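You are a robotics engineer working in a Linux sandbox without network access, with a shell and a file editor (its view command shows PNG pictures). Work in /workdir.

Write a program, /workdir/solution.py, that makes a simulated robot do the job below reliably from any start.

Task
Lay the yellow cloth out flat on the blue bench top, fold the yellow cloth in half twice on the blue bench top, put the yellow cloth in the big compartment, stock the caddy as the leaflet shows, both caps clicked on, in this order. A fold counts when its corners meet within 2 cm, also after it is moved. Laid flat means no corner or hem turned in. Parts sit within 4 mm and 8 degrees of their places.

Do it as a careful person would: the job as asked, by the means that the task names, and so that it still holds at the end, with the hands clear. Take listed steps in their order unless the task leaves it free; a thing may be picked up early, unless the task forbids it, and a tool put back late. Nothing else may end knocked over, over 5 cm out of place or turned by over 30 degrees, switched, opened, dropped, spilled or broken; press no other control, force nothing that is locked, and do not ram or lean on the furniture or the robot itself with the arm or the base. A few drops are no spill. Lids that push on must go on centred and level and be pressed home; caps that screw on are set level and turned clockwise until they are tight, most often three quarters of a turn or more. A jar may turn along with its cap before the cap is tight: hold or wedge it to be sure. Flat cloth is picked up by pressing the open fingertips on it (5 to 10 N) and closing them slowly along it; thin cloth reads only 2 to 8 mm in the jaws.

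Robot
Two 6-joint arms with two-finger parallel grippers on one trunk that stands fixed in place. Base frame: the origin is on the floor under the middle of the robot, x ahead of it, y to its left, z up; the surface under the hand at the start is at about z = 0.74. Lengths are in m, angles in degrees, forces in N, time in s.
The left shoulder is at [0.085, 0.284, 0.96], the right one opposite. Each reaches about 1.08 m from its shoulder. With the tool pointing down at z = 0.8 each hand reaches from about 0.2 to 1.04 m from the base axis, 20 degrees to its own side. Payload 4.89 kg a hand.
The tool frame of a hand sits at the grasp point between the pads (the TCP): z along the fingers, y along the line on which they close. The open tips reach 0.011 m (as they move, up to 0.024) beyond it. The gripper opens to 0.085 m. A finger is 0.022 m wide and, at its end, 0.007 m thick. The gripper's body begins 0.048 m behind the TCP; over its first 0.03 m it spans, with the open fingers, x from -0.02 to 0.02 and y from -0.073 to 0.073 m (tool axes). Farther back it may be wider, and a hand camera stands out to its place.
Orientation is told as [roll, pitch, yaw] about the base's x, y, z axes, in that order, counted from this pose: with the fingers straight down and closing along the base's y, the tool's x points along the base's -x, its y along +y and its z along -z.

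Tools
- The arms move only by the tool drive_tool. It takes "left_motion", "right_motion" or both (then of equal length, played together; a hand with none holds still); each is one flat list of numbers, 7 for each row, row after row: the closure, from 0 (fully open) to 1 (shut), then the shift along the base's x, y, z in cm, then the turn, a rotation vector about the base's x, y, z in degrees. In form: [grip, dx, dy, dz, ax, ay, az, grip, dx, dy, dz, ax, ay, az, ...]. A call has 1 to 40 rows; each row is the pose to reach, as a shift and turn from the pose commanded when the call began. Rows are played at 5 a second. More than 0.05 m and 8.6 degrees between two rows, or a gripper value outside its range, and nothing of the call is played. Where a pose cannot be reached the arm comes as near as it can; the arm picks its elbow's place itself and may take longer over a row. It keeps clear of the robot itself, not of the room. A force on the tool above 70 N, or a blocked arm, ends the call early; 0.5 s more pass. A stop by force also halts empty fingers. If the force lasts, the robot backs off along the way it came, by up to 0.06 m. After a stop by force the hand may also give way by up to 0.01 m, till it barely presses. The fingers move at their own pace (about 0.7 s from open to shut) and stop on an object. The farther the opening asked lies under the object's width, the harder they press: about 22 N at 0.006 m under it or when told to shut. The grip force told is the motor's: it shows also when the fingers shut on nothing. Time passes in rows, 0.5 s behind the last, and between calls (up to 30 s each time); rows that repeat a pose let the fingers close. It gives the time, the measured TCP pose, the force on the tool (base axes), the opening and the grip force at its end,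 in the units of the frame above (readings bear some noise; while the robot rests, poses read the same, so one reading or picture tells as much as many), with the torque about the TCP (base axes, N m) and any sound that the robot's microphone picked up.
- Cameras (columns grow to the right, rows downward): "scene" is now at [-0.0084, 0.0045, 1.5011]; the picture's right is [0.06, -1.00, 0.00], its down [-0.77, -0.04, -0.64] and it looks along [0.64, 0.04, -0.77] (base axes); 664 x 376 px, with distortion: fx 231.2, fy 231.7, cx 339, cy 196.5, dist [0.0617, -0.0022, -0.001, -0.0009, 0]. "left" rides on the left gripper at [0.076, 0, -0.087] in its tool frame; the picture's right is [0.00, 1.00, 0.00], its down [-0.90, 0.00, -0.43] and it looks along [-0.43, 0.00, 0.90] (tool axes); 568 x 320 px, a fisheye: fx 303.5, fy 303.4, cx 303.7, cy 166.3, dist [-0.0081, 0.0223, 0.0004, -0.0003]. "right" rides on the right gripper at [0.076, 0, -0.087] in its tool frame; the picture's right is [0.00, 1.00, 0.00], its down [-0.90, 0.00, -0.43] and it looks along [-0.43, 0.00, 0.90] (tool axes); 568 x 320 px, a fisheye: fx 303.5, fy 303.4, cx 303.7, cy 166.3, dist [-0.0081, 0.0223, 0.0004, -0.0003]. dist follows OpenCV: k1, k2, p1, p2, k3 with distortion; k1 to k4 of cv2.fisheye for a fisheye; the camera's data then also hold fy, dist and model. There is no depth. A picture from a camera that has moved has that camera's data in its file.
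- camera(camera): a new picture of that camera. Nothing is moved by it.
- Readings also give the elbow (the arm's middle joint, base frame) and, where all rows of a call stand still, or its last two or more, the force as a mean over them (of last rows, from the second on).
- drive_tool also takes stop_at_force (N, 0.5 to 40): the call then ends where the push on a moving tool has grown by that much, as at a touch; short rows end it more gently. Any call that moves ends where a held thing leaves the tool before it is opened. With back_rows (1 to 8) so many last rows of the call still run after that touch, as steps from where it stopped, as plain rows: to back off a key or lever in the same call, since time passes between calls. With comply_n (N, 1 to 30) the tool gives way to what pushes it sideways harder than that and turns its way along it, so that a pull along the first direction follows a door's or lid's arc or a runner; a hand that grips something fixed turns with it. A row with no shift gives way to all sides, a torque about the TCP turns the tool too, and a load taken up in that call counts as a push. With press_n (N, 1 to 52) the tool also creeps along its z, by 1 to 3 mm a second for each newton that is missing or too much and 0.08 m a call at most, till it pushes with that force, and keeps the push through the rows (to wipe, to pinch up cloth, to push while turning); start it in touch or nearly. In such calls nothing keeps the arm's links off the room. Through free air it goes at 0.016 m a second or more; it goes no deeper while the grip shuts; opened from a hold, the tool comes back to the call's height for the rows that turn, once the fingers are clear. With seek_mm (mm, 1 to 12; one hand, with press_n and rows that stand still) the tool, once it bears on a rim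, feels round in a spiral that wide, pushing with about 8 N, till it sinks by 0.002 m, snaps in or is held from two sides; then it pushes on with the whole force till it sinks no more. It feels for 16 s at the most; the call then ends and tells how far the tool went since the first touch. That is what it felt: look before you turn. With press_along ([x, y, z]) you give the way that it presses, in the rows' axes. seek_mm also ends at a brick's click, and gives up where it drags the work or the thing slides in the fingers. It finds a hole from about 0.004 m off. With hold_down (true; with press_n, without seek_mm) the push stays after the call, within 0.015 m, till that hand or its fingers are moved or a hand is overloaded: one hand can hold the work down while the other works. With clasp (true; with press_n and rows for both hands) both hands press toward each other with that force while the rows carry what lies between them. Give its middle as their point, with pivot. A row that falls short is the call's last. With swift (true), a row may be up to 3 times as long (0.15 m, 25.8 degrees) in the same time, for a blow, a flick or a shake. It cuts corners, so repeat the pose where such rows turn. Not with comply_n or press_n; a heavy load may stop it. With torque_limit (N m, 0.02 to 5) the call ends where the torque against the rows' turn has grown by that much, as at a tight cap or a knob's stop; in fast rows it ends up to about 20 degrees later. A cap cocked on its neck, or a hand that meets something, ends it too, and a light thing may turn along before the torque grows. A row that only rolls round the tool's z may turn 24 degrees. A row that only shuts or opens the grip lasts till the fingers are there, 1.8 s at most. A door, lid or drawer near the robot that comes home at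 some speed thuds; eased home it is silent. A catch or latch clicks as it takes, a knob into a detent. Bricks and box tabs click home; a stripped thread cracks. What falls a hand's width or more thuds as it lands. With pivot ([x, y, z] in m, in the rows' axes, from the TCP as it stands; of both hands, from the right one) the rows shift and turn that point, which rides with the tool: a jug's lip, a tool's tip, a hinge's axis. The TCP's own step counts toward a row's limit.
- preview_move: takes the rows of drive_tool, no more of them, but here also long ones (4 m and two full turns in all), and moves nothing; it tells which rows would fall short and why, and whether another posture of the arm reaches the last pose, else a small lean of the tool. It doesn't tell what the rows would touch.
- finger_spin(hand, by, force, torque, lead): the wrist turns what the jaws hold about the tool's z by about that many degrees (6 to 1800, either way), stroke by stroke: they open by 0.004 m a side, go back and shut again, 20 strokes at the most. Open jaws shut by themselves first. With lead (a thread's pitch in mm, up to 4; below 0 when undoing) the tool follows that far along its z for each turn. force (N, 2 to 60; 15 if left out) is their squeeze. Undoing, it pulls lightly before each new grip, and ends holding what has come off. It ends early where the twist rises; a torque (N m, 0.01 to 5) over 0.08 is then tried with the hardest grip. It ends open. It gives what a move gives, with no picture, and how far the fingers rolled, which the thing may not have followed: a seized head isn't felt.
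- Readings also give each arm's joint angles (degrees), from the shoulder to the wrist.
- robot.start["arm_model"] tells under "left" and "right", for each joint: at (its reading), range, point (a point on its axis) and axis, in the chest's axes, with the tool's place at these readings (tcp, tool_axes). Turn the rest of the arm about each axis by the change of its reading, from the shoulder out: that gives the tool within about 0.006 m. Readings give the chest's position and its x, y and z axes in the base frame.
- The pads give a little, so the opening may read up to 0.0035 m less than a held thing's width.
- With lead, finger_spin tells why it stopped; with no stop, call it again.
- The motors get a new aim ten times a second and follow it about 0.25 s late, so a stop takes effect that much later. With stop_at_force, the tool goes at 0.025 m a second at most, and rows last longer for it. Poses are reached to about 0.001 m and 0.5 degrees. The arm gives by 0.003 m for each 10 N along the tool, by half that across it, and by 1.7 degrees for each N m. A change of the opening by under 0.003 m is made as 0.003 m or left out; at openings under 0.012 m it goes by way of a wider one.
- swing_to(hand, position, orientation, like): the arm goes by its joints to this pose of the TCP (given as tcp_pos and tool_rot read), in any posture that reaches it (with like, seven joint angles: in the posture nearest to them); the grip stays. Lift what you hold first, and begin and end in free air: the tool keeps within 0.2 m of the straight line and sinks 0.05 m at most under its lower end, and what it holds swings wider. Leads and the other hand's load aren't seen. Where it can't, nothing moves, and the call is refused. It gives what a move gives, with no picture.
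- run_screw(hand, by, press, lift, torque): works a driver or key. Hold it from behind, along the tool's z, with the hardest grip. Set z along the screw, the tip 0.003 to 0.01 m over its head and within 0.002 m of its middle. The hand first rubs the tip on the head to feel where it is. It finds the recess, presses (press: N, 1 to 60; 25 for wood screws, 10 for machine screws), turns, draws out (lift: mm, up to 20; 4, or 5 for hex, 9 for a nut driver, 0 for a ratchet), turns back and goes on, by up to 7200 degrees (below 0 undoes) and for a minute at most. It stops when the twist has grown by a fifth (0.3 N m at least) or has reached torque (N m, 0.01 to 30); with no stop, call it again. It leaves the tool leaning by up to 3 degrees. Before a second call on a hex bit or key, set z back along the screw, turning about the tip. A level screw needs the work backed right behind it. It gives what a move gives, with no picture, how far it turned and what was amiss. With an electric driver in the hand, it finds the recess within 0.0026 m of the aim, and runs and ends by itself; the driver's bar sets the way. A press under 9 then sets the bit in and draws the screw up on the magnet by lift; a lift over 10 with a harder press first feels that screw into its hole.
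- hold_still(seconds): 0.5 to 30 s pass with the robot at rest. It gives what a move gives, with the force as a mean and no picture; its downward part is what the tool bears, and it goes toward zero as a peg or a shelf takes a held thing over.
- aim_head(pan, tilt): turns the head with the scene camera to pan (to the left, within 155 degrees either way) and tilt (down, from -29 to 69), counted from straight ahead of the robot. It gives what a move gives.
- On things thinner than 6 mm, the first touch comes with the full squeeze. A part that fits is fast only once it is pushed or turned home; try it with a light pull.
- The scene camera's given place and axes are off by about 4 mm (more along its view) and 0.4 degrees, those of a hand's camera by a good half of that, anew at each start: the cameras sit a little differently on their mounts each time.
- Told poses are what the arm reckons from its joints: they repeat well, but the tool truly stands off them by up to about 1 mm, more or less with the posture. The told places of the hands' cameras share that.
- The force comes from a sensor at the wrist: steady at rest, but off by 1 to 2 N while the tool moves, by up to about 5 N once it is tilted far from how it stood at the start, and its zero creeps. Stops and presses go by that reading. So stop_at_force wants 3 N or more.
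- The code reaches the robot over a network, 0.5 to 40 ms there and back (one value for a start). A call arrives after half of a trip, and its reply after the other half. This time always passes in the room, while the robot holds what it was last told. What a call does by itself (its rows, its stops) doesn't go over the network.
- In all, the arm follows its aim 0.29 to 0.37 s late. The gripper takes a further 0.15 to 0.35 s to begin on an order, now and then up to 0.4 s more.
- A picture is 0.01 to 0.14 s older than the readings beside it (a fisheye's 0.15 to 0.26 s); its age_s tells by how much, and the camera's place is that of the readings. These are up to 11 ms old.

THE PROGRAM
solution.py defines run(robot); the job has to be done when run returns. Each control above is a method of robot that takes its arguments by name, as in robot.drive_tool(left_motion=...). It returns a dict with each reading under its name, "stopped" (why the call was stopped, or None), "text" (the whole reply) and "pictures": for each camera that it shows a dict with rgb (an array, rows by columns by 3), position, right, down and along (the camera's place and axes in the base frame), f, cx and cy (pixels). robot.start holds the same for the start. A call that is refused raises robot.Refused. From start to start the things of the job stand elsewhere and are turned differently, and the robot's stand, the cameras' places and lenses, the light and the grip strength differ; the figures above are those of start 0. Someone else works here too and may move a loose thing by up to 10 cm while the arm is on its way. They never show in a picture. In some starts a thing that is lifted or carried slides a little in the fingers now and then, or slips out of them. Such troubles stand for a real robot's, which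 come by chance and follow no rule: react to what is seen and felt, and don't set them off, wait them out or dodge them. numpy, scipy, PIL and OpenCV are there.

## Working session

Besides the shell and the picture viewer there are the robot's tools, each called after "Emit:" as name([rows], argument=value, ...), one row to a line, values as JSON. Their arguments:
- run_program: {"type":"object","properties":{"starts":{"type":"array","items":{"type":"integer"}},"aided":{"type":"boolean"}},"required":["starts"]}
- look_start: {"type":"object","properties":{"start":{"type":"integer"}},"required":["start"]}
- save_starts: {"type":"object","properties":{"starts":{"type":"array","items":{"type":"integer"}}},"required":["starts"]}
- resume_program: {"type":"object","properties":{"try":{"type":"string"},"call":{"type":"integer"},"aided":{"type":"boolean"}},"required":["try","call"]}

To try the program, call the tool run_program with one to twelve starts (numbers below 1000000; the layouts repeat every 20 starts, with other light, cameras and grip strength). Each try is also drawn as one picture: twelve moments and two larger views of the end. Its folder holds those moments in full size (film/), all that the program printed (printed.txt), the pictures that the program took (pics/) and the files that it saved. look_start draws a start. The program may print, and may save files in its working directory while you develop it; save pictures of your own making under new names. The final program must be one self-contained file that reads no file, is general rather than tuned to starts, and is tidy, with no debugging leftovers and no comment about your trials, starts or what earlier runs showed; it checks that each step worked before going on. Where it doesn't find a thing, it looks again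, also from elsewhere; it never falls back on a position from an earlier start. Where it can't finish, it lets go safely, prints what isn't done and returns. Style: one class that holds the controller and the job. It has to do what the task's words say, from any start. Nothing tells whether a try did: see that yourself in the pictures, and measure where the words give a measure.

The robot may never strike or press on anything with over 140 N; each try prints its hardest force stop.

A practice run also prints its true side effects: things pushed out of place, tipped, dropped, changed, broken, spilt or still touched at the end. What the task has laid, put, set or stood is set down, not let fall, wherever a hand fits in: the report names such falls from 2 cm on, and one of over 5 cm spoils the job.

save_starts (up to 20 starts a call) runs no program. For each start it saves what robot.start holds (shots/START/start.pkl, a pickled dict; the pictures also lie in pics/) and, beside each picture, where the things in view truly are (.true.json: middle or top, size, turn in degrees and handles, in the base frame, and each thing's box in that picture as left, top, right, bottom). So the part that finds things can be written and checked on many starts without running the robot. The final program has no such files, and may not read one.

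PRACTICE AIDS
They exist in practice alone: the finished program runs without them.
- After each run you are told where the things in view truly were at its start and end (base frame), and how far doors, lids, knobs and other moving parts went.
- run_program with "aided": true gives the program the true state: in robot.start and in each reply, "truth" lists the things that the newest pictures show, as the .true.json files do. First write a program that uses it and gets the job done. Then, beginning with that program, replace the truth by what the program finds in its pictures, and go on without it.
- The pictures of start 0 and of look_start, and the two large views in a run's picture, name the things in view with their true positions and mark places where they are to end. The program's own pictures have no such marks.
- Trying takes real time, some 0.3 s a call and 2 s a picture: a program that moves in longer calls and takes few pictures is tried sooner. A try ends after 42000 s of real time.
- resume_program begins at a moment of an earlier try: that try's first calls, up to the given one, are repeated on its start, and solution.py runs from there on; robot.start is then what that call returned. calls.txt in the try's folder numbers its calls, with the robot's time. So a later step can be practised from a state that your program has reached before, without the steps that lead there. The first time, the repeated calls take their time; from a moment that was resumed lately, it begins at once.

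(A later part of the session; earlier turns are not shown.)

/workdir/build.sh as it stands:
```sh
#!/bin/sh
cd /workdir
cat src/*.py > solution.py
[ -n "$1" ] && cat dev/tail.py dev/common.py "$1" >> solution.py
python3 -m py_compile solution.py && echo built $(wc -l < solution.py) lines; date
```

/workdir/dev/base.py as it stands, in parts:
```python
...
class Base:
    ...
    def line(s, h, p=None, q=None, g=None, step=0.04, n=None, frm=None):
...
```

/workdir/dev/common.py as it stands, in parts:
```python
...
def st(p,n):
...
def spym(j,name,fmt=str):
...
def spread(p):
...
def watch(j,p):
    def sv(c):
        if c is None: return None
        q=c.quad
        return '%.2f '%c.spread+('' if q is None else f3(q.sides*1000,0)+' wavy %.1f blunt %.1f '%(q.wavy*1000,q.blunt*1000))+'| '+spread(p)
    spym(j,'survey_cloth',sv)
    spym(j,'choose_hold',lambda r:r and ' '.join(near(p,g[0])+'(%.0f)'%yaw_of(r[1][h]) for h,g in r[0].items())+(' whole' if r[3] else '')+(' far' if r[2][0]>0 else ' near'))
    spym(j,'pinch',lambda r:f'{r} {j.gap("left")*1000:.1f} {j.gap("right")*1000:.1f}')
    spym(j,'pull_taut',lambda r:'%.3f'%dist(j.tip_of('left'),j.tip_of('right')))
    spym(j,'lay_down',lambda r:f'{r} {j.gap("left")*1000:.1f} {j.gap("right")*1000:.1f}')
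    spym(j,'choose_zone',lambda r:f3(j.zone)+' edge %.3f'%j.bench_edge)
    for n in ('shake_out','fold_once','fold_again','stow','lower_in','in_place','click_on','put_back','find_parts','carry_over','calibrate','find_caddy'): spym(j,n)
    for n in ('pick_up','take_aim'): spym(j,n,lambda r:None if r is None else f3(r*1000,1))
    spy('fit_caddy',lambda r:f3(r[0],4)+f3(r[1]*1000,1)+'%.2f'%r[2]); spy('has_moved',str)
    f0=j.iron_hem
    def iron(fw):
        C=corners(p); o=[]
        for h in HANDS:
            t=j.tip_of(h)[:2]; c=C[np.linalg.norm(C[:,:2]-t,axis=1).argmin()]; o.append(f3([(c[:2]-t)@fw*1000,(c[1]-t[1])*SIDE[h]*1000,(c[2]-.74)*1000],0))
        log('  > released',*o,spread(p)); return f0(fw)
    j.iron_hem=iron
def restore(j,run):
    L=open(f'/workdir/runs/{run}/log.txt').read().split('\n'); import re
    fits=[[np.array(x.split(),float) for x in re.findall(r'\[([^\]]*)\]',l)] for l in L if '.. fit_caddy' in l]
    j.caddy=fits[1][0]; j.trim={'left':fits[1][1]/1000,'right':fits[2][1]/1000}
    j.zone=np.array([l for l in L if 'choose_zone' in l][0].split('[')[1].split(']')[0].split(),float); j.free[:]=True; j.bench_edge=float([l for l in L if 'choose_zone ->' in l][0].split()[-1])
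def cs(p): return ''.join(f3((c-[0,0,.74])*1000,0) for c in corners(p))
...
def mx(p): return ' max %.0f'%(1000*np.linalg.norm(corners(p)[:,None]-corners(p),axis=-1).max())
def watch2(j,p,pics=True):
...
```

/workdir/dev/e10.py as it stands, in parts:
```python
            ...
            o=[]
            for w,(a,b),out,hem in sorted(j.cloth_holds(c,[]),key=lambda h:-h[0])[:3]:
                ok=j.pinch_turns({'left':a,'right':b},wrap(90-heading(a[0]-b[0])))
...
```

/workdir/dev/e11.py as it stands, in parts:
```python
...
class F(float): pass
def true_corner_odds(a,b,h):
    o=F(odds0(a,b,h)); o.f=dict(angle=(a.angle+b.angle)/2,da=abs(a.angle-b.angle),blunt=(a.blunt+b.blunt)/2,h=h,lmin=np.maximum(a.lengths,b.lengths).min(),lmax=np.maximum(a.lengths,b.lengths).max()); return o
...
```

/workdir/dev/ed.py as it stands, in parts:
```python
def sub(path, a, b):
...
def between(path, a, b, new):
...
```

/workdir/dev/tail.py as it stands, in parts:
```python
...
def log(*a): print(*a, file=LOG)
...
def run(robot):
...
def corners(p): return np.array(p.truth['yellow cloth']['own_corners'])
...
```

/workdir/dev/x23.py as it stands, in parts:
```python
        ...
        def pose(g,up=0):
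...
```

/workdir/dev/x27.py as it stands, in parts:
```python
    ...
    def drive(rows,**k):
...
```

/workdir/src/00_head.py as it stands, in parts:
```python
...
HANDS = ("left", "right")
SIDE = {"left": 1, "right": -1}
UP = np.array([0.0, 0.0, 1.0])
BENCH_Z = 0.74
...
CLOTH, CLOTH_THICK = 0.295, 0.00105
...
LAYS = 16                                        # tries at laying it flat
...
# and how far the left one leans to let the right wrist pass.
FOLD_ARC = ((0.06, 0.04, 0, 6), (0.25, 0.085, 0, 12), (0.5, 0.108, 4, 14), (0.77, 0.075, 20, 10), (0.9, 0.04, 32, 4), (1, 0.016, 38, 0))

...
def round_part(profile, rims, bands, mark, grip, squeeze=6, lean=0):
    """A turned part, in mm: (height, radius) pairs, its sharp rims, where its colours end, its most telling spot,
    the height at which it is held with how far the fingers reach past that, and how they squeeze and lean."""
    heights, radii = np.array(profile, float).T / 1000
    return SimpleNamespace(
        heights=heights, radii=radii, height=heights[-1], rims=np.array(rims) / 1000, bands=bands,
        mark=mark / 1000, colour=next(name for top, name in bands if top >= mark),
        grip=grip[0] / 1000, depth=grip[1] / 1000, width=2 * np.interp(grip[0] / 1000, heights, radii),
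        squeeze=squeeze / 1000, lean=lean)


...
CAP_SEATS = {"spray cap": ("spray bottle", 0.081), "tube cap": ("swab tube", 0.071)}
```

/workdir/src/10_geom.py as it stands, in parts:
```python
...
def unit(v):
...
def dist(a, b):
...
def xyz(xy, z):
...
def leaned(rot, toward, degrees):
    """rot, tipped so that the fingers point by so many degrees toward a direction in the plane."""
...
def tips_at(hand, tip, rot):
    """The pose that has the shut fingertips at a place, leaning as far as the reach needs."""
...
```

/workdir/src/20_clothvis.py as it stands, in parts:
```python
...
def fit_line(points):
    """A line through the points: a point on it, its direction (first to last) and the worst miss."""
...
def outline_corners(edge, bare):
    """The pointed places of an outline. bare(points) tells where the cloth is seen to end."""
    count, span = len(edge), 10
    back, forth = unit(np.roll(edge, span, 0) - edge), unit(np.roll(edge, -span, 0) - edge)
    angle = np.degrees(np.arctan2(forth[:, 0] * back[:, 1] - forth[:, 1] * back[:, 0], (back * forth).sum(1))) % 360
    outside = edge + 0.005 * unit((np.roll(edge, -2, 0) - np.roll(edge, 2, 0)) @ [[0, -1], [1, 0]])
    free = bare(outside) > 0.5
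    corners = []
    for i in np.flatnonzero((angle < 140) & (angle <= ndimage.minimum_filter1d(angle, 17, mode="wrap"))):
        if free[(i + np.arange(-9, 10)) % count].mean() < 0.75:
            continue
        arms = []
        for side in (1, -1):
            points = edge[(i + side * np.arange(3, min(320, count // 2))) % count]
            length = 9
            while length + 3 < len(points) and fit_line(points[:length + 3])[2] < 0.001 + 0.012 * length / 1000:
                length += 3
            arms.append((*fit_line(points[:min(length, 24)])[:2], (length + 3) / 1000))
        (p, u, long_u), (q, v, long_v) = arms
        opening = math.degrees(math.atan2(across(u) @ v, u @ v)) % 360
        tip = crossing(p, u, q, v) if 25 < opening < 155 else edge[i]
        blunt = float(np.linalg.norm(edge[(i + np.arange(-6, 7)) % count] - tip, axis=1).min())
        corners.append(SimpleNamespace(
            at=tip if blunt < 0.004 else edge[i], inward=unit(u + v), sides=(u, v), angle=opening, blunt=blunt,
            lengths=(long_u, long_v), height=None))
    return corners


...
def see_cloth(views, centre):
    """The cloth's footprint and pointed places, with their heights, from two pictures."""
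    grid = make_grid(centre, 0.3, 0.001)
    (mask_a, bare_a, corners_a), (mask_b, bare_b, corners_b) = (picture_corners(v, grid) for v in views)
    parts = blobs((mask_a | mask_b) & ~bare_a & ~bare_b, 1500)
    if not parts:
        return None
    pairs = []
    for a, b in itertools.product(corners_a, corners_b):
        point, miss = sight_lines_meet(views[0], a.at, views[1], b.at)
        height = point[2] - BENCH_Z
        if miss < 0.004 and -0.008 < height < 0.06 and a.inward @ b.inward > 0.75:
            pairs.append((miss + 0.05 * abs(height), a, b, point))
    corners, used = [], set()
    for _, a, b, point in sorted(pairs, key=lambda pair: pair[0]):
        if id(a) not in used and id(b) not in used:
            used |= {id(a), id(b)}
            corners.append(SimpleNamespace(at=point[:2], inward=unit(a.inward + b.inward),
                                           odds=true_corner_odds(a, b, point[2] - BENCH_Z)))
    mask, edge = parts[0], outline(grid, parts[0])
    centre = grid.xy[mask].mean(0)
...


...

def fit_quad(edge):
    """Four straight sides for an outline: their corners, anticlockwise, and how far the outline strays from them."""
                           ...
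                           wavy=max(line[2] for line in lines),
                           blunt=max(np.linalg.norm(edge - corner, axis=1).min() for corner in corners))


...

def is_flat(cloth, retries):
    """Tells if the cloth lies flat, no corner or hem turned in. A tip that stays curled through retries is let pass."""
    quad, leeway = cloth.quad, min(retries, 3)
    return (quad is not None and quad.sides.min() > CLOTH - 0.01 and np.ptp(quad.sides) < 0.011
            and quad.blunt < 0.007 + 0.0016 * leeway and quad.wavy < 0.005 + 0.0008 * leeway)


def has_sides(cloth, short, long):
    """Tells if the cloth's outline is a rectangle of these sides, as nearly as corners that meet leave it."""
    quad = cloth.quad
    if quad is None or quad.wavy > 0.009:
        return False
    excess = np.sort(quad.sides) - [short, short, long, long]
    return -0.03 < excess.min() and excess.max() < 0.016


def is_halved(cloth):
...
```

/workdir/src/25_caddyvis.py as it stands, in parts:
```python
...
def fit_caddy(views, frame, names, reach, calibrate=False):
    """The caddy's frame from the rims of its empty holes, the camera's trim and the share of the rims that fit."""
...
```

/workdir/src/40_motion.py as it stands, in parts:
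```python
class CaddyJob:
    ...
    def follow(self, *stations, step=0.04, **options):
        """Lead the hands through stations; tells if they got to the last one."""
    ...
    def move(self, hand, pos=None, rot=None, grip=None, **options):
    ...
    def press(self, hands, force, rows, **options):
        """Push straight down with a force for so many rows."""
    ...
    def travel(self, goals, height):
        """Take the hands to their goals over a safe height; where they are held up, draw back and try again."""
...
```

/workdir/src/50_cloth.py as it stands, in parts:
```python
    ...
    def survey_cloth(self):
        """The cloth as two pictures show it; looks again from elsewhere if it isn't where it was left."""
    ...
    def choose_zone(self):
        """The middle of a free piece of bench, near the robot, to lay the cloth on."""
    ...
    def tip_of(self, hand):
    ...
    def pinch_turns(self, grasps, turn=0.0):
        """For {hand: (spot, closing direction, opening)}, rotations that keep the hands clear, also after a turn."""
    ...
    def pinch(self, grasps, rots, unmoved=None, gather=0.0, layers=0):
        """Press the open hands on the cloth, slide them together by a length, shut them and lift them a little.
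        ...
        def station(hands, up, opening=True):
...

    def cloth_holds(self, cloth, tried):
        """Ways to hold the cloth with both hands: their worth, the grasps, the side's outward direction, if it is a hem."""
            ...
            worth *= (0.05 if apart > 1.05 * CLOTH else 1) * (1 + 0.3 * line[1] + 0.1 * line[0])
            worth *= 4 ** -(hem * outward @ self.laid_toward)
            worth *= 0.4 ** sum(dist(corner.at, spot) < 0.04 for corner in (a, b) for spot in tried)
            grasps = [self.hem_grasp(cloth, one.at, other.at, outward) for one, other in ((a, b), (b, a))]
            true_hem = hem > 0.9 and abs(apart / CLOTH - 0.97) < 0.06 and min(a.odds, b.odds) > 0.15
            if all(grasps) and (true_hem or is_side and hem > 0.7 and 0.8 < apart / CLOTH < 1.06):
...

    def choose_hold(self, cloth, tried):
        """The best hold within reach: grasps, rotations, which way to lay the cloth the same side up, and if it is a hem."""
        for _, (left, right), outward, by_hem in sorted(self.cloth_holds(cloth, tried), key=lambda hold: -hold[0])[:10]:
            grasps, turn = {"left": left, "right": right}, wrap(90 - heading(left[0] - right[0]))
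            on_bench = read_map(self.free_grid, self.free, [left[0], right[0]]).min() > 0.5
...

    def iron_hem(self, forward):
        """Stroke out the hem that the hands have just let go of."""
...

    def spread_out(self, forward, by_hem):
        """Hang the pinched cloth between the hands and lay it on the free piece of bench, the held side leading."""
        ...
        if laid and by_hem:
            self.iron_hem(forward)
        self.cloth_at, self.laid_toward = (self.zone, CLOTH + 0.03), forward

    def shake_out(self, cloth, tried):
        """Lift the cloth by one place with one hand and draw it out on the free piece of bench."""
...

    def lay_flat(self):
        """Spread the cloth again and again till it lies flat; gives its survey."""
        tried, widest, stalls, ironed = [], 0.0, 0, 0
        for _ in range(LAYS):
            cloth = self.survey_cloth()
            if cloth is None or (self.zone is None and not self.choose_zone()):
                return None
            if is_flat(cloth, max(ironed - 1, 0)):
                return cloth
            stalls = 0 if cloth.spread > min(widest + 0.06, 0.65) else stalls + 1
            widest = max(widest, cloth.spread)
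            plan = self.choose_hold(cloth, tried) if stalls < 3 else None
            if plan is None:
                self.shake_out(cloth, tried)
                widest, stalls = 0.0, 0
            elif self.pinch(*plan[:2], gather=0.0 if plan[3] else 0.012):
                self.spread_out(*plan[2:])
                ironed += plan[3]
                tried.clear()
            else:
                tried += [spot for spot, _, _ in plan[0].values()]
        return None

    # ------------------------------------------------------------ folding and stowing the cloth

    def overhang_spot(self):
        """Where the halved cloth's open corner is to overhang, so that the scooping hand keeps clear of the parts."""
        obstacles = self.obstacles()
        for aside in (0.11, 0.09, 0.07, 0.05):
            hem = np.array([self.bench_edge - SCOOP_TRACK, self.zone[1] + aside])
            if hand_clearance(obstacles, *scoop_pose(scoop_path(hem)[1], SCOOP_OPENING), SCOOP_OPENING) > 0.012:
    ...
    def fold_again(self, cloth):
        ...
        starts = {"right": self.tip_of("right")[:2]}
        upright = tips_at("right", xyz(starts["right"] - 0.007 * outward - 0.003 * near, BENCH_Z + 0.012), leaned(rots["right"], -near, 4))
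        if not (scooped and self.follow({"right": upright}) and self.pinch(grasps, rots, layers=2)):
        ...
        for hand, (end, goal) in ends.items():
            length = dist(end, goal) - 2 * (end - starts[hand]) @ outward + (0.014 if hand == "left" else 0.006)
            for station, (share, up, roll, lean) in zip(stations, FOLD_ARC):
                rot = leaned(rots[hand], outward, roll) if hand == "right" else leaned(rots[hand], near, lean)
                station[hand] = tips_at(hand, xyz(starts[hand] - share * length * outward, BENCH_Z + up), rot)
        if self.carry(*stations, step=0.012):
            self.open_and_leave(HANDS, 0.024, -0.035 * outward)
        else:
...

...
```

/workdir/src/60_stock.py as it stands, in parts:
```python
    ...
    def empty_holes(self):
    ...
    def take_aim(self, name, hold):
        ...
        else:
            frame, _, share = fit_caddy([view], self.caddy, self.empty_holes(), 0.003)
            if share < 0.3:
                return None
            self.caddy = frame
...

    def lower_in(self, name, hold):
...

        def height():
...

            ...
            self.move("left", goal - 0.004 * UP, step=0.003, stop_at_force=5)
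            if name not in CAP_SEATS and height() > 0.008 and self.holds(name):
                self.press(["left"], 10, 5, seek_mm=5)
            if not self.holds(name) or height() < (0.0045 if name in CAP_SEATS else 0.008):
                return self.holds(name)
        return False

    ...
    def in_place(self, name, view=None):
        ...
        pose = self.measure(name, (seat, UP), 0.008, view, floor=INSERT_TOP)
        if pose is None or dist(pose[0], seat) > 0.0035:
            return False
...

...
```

```bash
cd /workdir; cat > /tmp/ed1.py <<'EOF'
exec(open('/workdir/dev/ed.py').read())
# corner odds
between(V,'def true_corner_odds','def fit_quad','''def true_corner_odds(angle, height):
    """How likely a pointed place is one of the cloth's own corners: those tend to be sharp and to lie low."""
    return 1 / (1 + math.exp(0.055 * (angle - 90) + 260 * np.clip(height, 0, 0.012) - 1.1))


''')
sub(V,'odds=true_corner_odds(a, b, point[2] - BENCH_Z)','odds=true_corner_odds((a.angle + b.angle) / 2, point[2] - BENCH_Z)')
sub(V,'''            arms.append((*fit_line(points[:min(length, 24)])[:2], (length + 3) / 1000))
        (p, u, long_u), (q, v, long_v) = arms
''','''            arms.append(fit_line(points[:length])[:2])
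        (p, u), (q, v) = arms
''')
sub(V,'np.arange(3, min(320, count // 2))','np.arange(3, 28)')
sub(V,'''SimpleNamespace(
            at=tip if blunt < 0.004 else edge[i], inward=unit(u + v), sides=(u, v), angle=opening, blunt=blunt,
            lengths=(long_u, long_v), height=None))''','''SimpleNamespace(at=tip if blunt < 0.004 else edge[i], inward=unit(u + v), angle=opening))''')
sub(V,'blunt=max(np.linalg.norm(edge - corner, axis=1).min() for corner in corners))','blunt=np.linalg.norm(edge - corners[:, None], axis=-1).min(1))')
between(V,'def is_flat','def has_sides','''def is_flat(cloth, retries):
    """Tells if the cloth lies flat, no corner or hem turned in. A tip that stays curled through retries is let pass."""
    quad, leeway = cloth.quad, min(retries, 4)
    return (quad is not None and quad.sides.min() > CLOTH - 0.007 - 0.001 * leeway and np.ptp(quad.sides) < 0.01 + 0.0005 * leeway
            and quad.blunt.max() < 0.0065 + 0.0013 * leeway and quad.wavy < 0.0045 + 0.0007 * leeway)


def curled_corners(cloth):
    """The corners that a cloth lacks which is otherwise spread: where they should be, and by how much they fall short."""
    quad = cloth.quad
    if quad is None or cloth.spread < 0.95 or quad.sides.min() < CLOTH - 0.015:
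        return []
    return [(corner, blunt) for corner, blunt in zip(quad.corners, quad.blunt) if blunt > 0.006]


''')
# holds
sub(C,'def cloth_holds(self, cloth, tried):','def cloth_holds(self, cloth, tried, crosswise):')
sub(C,'''            worth *= 4 ** -(hem * outward @ self.laid_toward)
''','''            worth *= 4 ** -(hem * outward @ self.laid_toward) * (0.1 + line[0] ** 2 if crosswise else 1)
''')
between(C,'    def choose_hold','            grasps, turn =','''    def choose_hold(self, cloth, tried, crosswise):
        """The best hold within reach: grasps, rotations, which way to lay the cloth the same side up, and if it is a hem.

        A hold that is crosswise to the last one opens the folds which that one kept."""
        holds = sorted(self.cloth_holds(cloth, tried, crosswise), key=lambda hold: -hold[0])
        for _, (left, right), outward, by_hem in holds[:10]:
''')
between(C,'    def iron_hem','    def spread_out','''    def iron(self, strokes, rots):
        """Press the shut fingertips lightly on the cloth and stroke it out, for {hand: (start, stroke)}."""
        self.follow(*({hand: (*tips_at(hand, xyz(start, BENCH_Z + up), rots[hand]), 1.0) for hand, (start, _) in strokes.items()}
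                      for up in (0.04, 0.03, 0.004)), step=0.012)
        self.drive({hand: [(1.0, self.pos[hand] + share * xyz(stroke, 0), self.rot[hand])
                           for share in (0, 0, 0, 0, 0.25, 0.5, 0.75, 1)] for hand, (_, stroke) in strokes.items()},
                   press_n=4, press_along=[0, 0, -1])
        self.follow({hand: (self.pos[hand] + 0.06 * UP,) for hand in strokes}, step=0.02)

    def iron_corner(self, cloth, corner, blunt):
        """Stroke out a curled corner with the right hand."""
        outward = unit(corner - cloth.centre)
        start = corner - (blunt + 0.014) * outward
        rots = self.pinch_turns({"right": (start, outward, 0.0)})
        if rots and self.travel({"right": (*tips_at("right", xyz(start, BENCH_Z + 0.05), rots["right"]), 1.0)}, 0.9):
            self.iron({"right": (start, (blunt + 0.018) * outward)}, rots)

''')
sub(C,'''            self.iron_hem(forward)
''','''            self.iron({hand: (self.tip_of(hand)[:2] + 0.008 * forward, 0.042 * forward + [0, 0.004 * SIDE[hand]])
                       for hand in HANDS}, dict(self.rot))
''')
between(C,'    def lay_flat','    # ------------------------------------------------------------ folding','''    def lay_flat(self):
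        """Spread the cloth again and again till it lies flat; gives its survey."""
        tried, widest, stalls, by_hems, ironed = [], 0.0, 0, 0, False
        for _ in range(LAYS):
            cloth = self.survey_cloth()
            if cloth is None or (self.zone is None and not self.choose_zone()):
                return None
            if is_flat(cloth, max(by_hems - 1, 0)):
                return cloth
            ironed = bool(curled_corners(cloth)) and not ironed
            if ironed:
                for corner in curled_corners(cloth):
                    self.iron_corner(cloth, *corner)
                continue
            crosswise = cloth.spread < widest + 0.03 if cloth.spread < 0.93 else by_hems in (3, 4)
            stalls = 0 if cloth.spread > min(widest + 0.06, 0.72) else stalls + 1
            widest = max(widest, cloth.spread)
            plan = self.choose_hold(cloth, tried, crosswise) if stalls < 3 else None
            if plan is None:
                self.shake_out(cloth, tried)
                widest, stalls = 0.0, 0
            elif self.pinch(*plan[:2], gather=0.0 if plan[3] else 0.012):
                self.spread_out(*plan[2:])
                by_hems += plan[3]
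                tried.clear()
            else:
                tried += [spot for spot, _, _ in plan[0].values()]
        return None

''')
# fold 2
sub(C,'starts["right"] - 0.007 * outward','starts["right"] - 0.013 * outward')
sub(C,'(0.014 if hand == "left" else 0.006)','(0.0 if hand == "left" else -0.006)')
sub(C,'''                rot = leaned(rots[hand], outward, roll) if hand == "right" else leaned(rots[hand], near, lean)
                station[hand] = tips_at(hand, xyz(starts[hand] - share * length * outward, BENCH_Z + up), rot)
''','''                rot = leaned(rots[hand], outward, roll) if hand == "right" else leaned(rots[hand], near, lean)
                tip = xyz(starts[hand] - share * length * outward, BENCH_Z + up + 0.012 * abs(rot.apply([0, 1, 0])[2]))
                station[hand] = tips_at(hand, tip, rot)
''')
sub(H,'(0.9, 0.04, 32, 4), (1, 0.016, 38, 0))','(0.9, 0.036, 32, 4), (1, 0.009, 38, 0))')
# stocking
sub(K,'''            frame, _, share = fit_caddy([view], self.caddy, self.empty_holes(), 0.003)
            if share < 0.3:
''','''            frame, _, share = max((fit_caddy([view], self.caddy, self.empty_holes(), reach) for reach in (0.003, 0.009)),
                                  key=lambda fit: fit[2])
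            if share < 0.3:
''')
sub(K,'''            if name not in CAP_SEATS and height() > 0.008 and self.holds(name):
                self.press(["left"], 10, 5, seek_mm=5)
''','''            if name not in CAP_SEATS and height() > 0.008 and self.holds(name):
                self.move("left", xyz(self.pos["left"], goal[2] - 0.004), step=0.003, stop_at_force=11)
            if name not in CAP_SEATS and height() > 0.008 and self.holds(name):
                self.press(["left"], 10, 5, seek_mm=5)
''')
sub(K,'dist(pose[0], seat) > 0.0035:','dist(pose[0], seat) > (0.0035 if name in CAP_SEATS else 0.007):')
EOF
python3 /tmp/ed1.py; cat dev/ed.py
python3 - <<'EOF'
exec(open('/workdir/dev/ed.py').read())
P='/workdir/dev/common.py'
sub(P,"q.wavy*1000,q.blunt*1000","q.wavy*1000,q.blunt.max()*1000")
between(P,"    f0=j.iron_hem","def restore","    spym(j,'iron_corner',lambda r:'')\n")
EOF
cat > dev/x28.py <<'EOF'
def exp(j, p):
    global LAYS; LAYS=13; p.show=False; watch(j,p); watch2(j,p)
    wo=j.work_on; first=[1]
    def work(c,step,*a):
        if first: log('RES flat',spread(p)); first.clear()
        r=wo(c,step,*a); log('RES',r is not None,cs(p),mx(p))
        if r is None: raise SystemError('fold bad')
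        return r
    j.work_on=work; sk=j.stock
    def stock(n):
        r=sk(n); log('RES',r,st(p,n)); return r
    j.stock=stock; lf=j.lay_flat
    def lay():
        r=lf()
        if r is None: raise SystemError('not flat')
        return r
    j.lay_flat=lay
    j.run()
EOF
sed -i 's/j.cloth_holds(c,\[\])/j.cloth_holds(c,[],False)/' dev/e10.py; python3 dev/e10.py 040 85 80 83 86 | cut -c1-200; ./build.sh dev/x28.py
```

```text
def sub(path, a, b):
    s=open(path).read(); assert s.count(a)==1,(path,a,s.count(a)); open(path,'w').write(s.replace(a,b))
def between(path, a, b, new):
    s=open(path).read(); i=s.index(a); j=s.index(b,i+1); open(path,'w').write(s[:i]+new+s[j:])
H,G,V,M,C,K,J=('/workdir/src/'+f for f in ('00_head.py','10_geom.py','20_clothvis.py','40_motion.py','50_cloth.py','60_stock.py','80_job.py'))
040_start85
 #34 0.24 c2+2:0.8 c3+2:0.6 c3+40:0.1 c0+5:0.4 c0+11:0.1 c0+65:0.1 || 0.235 c2+30 c1+23 h66  | 0.161 c2+30 c0+29 h35  | 0.089 c2+30 c0+47 h46 
 #55 0.25 c3+45:0.7 c2+2:0.7 c0+12:0.1 || 0.222 c2+30 c3+15 h107  | 0.050 c2+30 c3+11 h105  | 0.029 c2+30 c1+62 h83 
 #71 0.28 c2+1:0.7 c3+22:0.1 c2+89:0.2 c0+3:0.9 || 0.284 c2+30 c0+27 h69  | 0.130 c2+81 c0+27 h53  | 0.051 c2+30 c3+8 h104 
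 #87 0.27 c0+1:0.2 c3+24:0.2 c2+3:0.9 || 0.110 c2+31 c3+11 h91  | 0.093 c2+31 c0+27 h58  | 0.042 c3+11 c0+27 h-5 NO
 #101 0.40 c2+2:0.5 c1+102:0.2 c0+2:0.9 || 0.324 c1+63 c0+65 h-11 H | 0.286 c0+65 c1+63 h169 H | 0.046 c3+42 c0+30 h31 
 #117 0.49 c0+6:0.7 || 0.048 c0+33 c1+20 h144  | 0.006 c1+20 c2+28 h65  | 0.002 c1+20 c2+24 h60 
 #133 0.45 c2+47:0.2 c1+1:0.3 c0+9:0.6 || 0.164 c1+31 c0+37 h-12  | 0.148 c0+37 c1+31 h168  | 0.057 c1+31 c2+14 h90 
 #149 0.40 c1+1:0.8 c2+67:0.1 c2+37:0.2 c0+10:0.8 || 0.487 c1+39 c0+54 h-18  | 0.459 c0+54 c1+39 h162  | 0.078 c1+39 c2+11 h101 NO
 #165 0.32 c2+55:0.2 c1+3:0.1 c2+83:0.1 c2+10:0.8 c0+8:0.6 c1+27:0.5 || 0.224 c1+10 c0+35 h7  | 0.183 c1+10 c2+29 h71  | 0.172 c0+35 c2+29 h134 
 #179 0.23 c0+71:0.1 c2+4:0.2 c2+72:0.1 || 0.005 c3+32 c2+27 h51  | 0.005 c2+72 c0+58 h152  | 0.004 c3+32 c0+58 h99 
 #195 0.24 c0+7:0.9 c2+91:0.3 c3+4:0.3 c2+94:0.2 c0+73:0.2 || 0.059 c2+54 c0+37 h94 NO | 0.023 c3+32 c2+77 h10  | 0.023 c3+32 c0+48 h57 
040_start80
 #34 0.18 c2+2:0.7 c0+14:0.1 c0+62:0.1 || 0.052 c2+28 c0+21 h30  | 0.045 c2+28 c0+50 h24  | 0.026 c2+28 c0+27 h25 
 #50 0.29 c3+98:0.3 c2+36:0.1 c2+2:1.0 c1+3:0.5 c0+0:0.1 || 0.324 c2+29 c1+30 h109  | 0.056 c3+71 c1+30 h108 NO | 0.051 c2+33 c1+30 h110 
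 #66 0.77 c3+1:0.6 c1+1:0.7 c0+3:0.5 || 12.347 c3+32 c0+13 h79 H | 11.731 c1+41 c0+19 h6 H | 9.005 c0+19 c1+41 h-174 H
 #85 1.00 c0+2:0.8 c2+1:0.8 c1+3:0.7 c3+5:0.7 || 55.281 c3+32 c0+31 h90 H | 54.258 c2+35 c1+36 h90 H | 49.237 c2+37 c3+31 h-0 H
040_start83
 #34 0.18 c3+2:0.1 c2+69:0.3 c2+2:0.9 c0+6:0.3 || 0.097 c2+36 c0+48 h17  | 0.056 c2+36 c1+37 h41  | 0.038 c2+58 c0+48 h10 
 #50 0.52 c0+3:0.6 c1+2:0.5 c3+4:0.8 c2+15:0.2 c2+80:0.2 || 0.289 c1+29 c0+32 h79  | 0.200 c3+45 c0+32 h-0  | 0.173 c0+32 c3+45 h180 
 #66 0.92 c2+2:0.7 c1+1:0.8 c3+3:0.3 c0+6:0.6 || 43.464 c1+30 c0+43 h90 H | 42.150 c2+28 c1+46 h1 H | 34.287 c1+46 c2+28 h-179 H
 #85 1.00 c2+4:0.7 c0+5:0.4 c3+1:0.6 c1+2:0.5 || 46.181 c2+31 c3+33 h88 HNO | 34.713 c2+34 c1+33 h-1 H | 31.116 c1+33 c0+38 h88 H
040_start86
 #34 0.22 c3+1:0.6 c0+1:0.7 c0+61:0.1 c0+13:0.1 || 0.016 c2+44 c0+29 h9  | 0.015 c2+44 c3+31 h39  | 0.013 c2+72 c0+29 h1 
 #51 0.60 c0+2:0.8 c1+34:0.5 c1+3:0.4 c2+3:0.7 c3+62:0.1 || 1.321 c1+31 c0+29 h89  | 0.591 c1+27 c0+29 h86  | 0.445 c1+31 c2+29 h-14 
 #67 0.77 c1+8:0.4 c1+38:0.1 c3+1:0.6 c2+2:0.1 c0+2:0.4 || 25.062 c0+33 c3+29 h-8 H | 22.153 c3+29 c0+33 h172 H | 9.852 c0+34 c3+33 h-7 H
 #86 0.98 c3+1:0.7 c1+3:0.5 c2+6:0.4 c0+0:0.2 || 35.524 c2+25 c3+32 h88 H | 21.809 c0+31 c3+33 h-1 H | 18.008 c3+33 c0+31 h179 H
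 #105 1.01 c0+2:0.6 c3+0:0.7 c1+2:0.5 c2+4:0.3 || 40.284 c0+34 c3+31 h1 H | 39.910 c1+32 c0+36 h90 HNO | 33.244 c2+27 c3+31 h91 H
built 1917 lines
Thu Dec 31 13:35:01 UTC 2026
```

```bash
cd /workdir; sed -i 's/min(a.odds, b.odds) > 0.15/min(a.odds, b.odds) > 0.25/' src/50_cloth.py; ./build.sh dev/x28.py
```

```text
built 1917 lines
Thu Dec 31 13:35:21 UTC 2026
```

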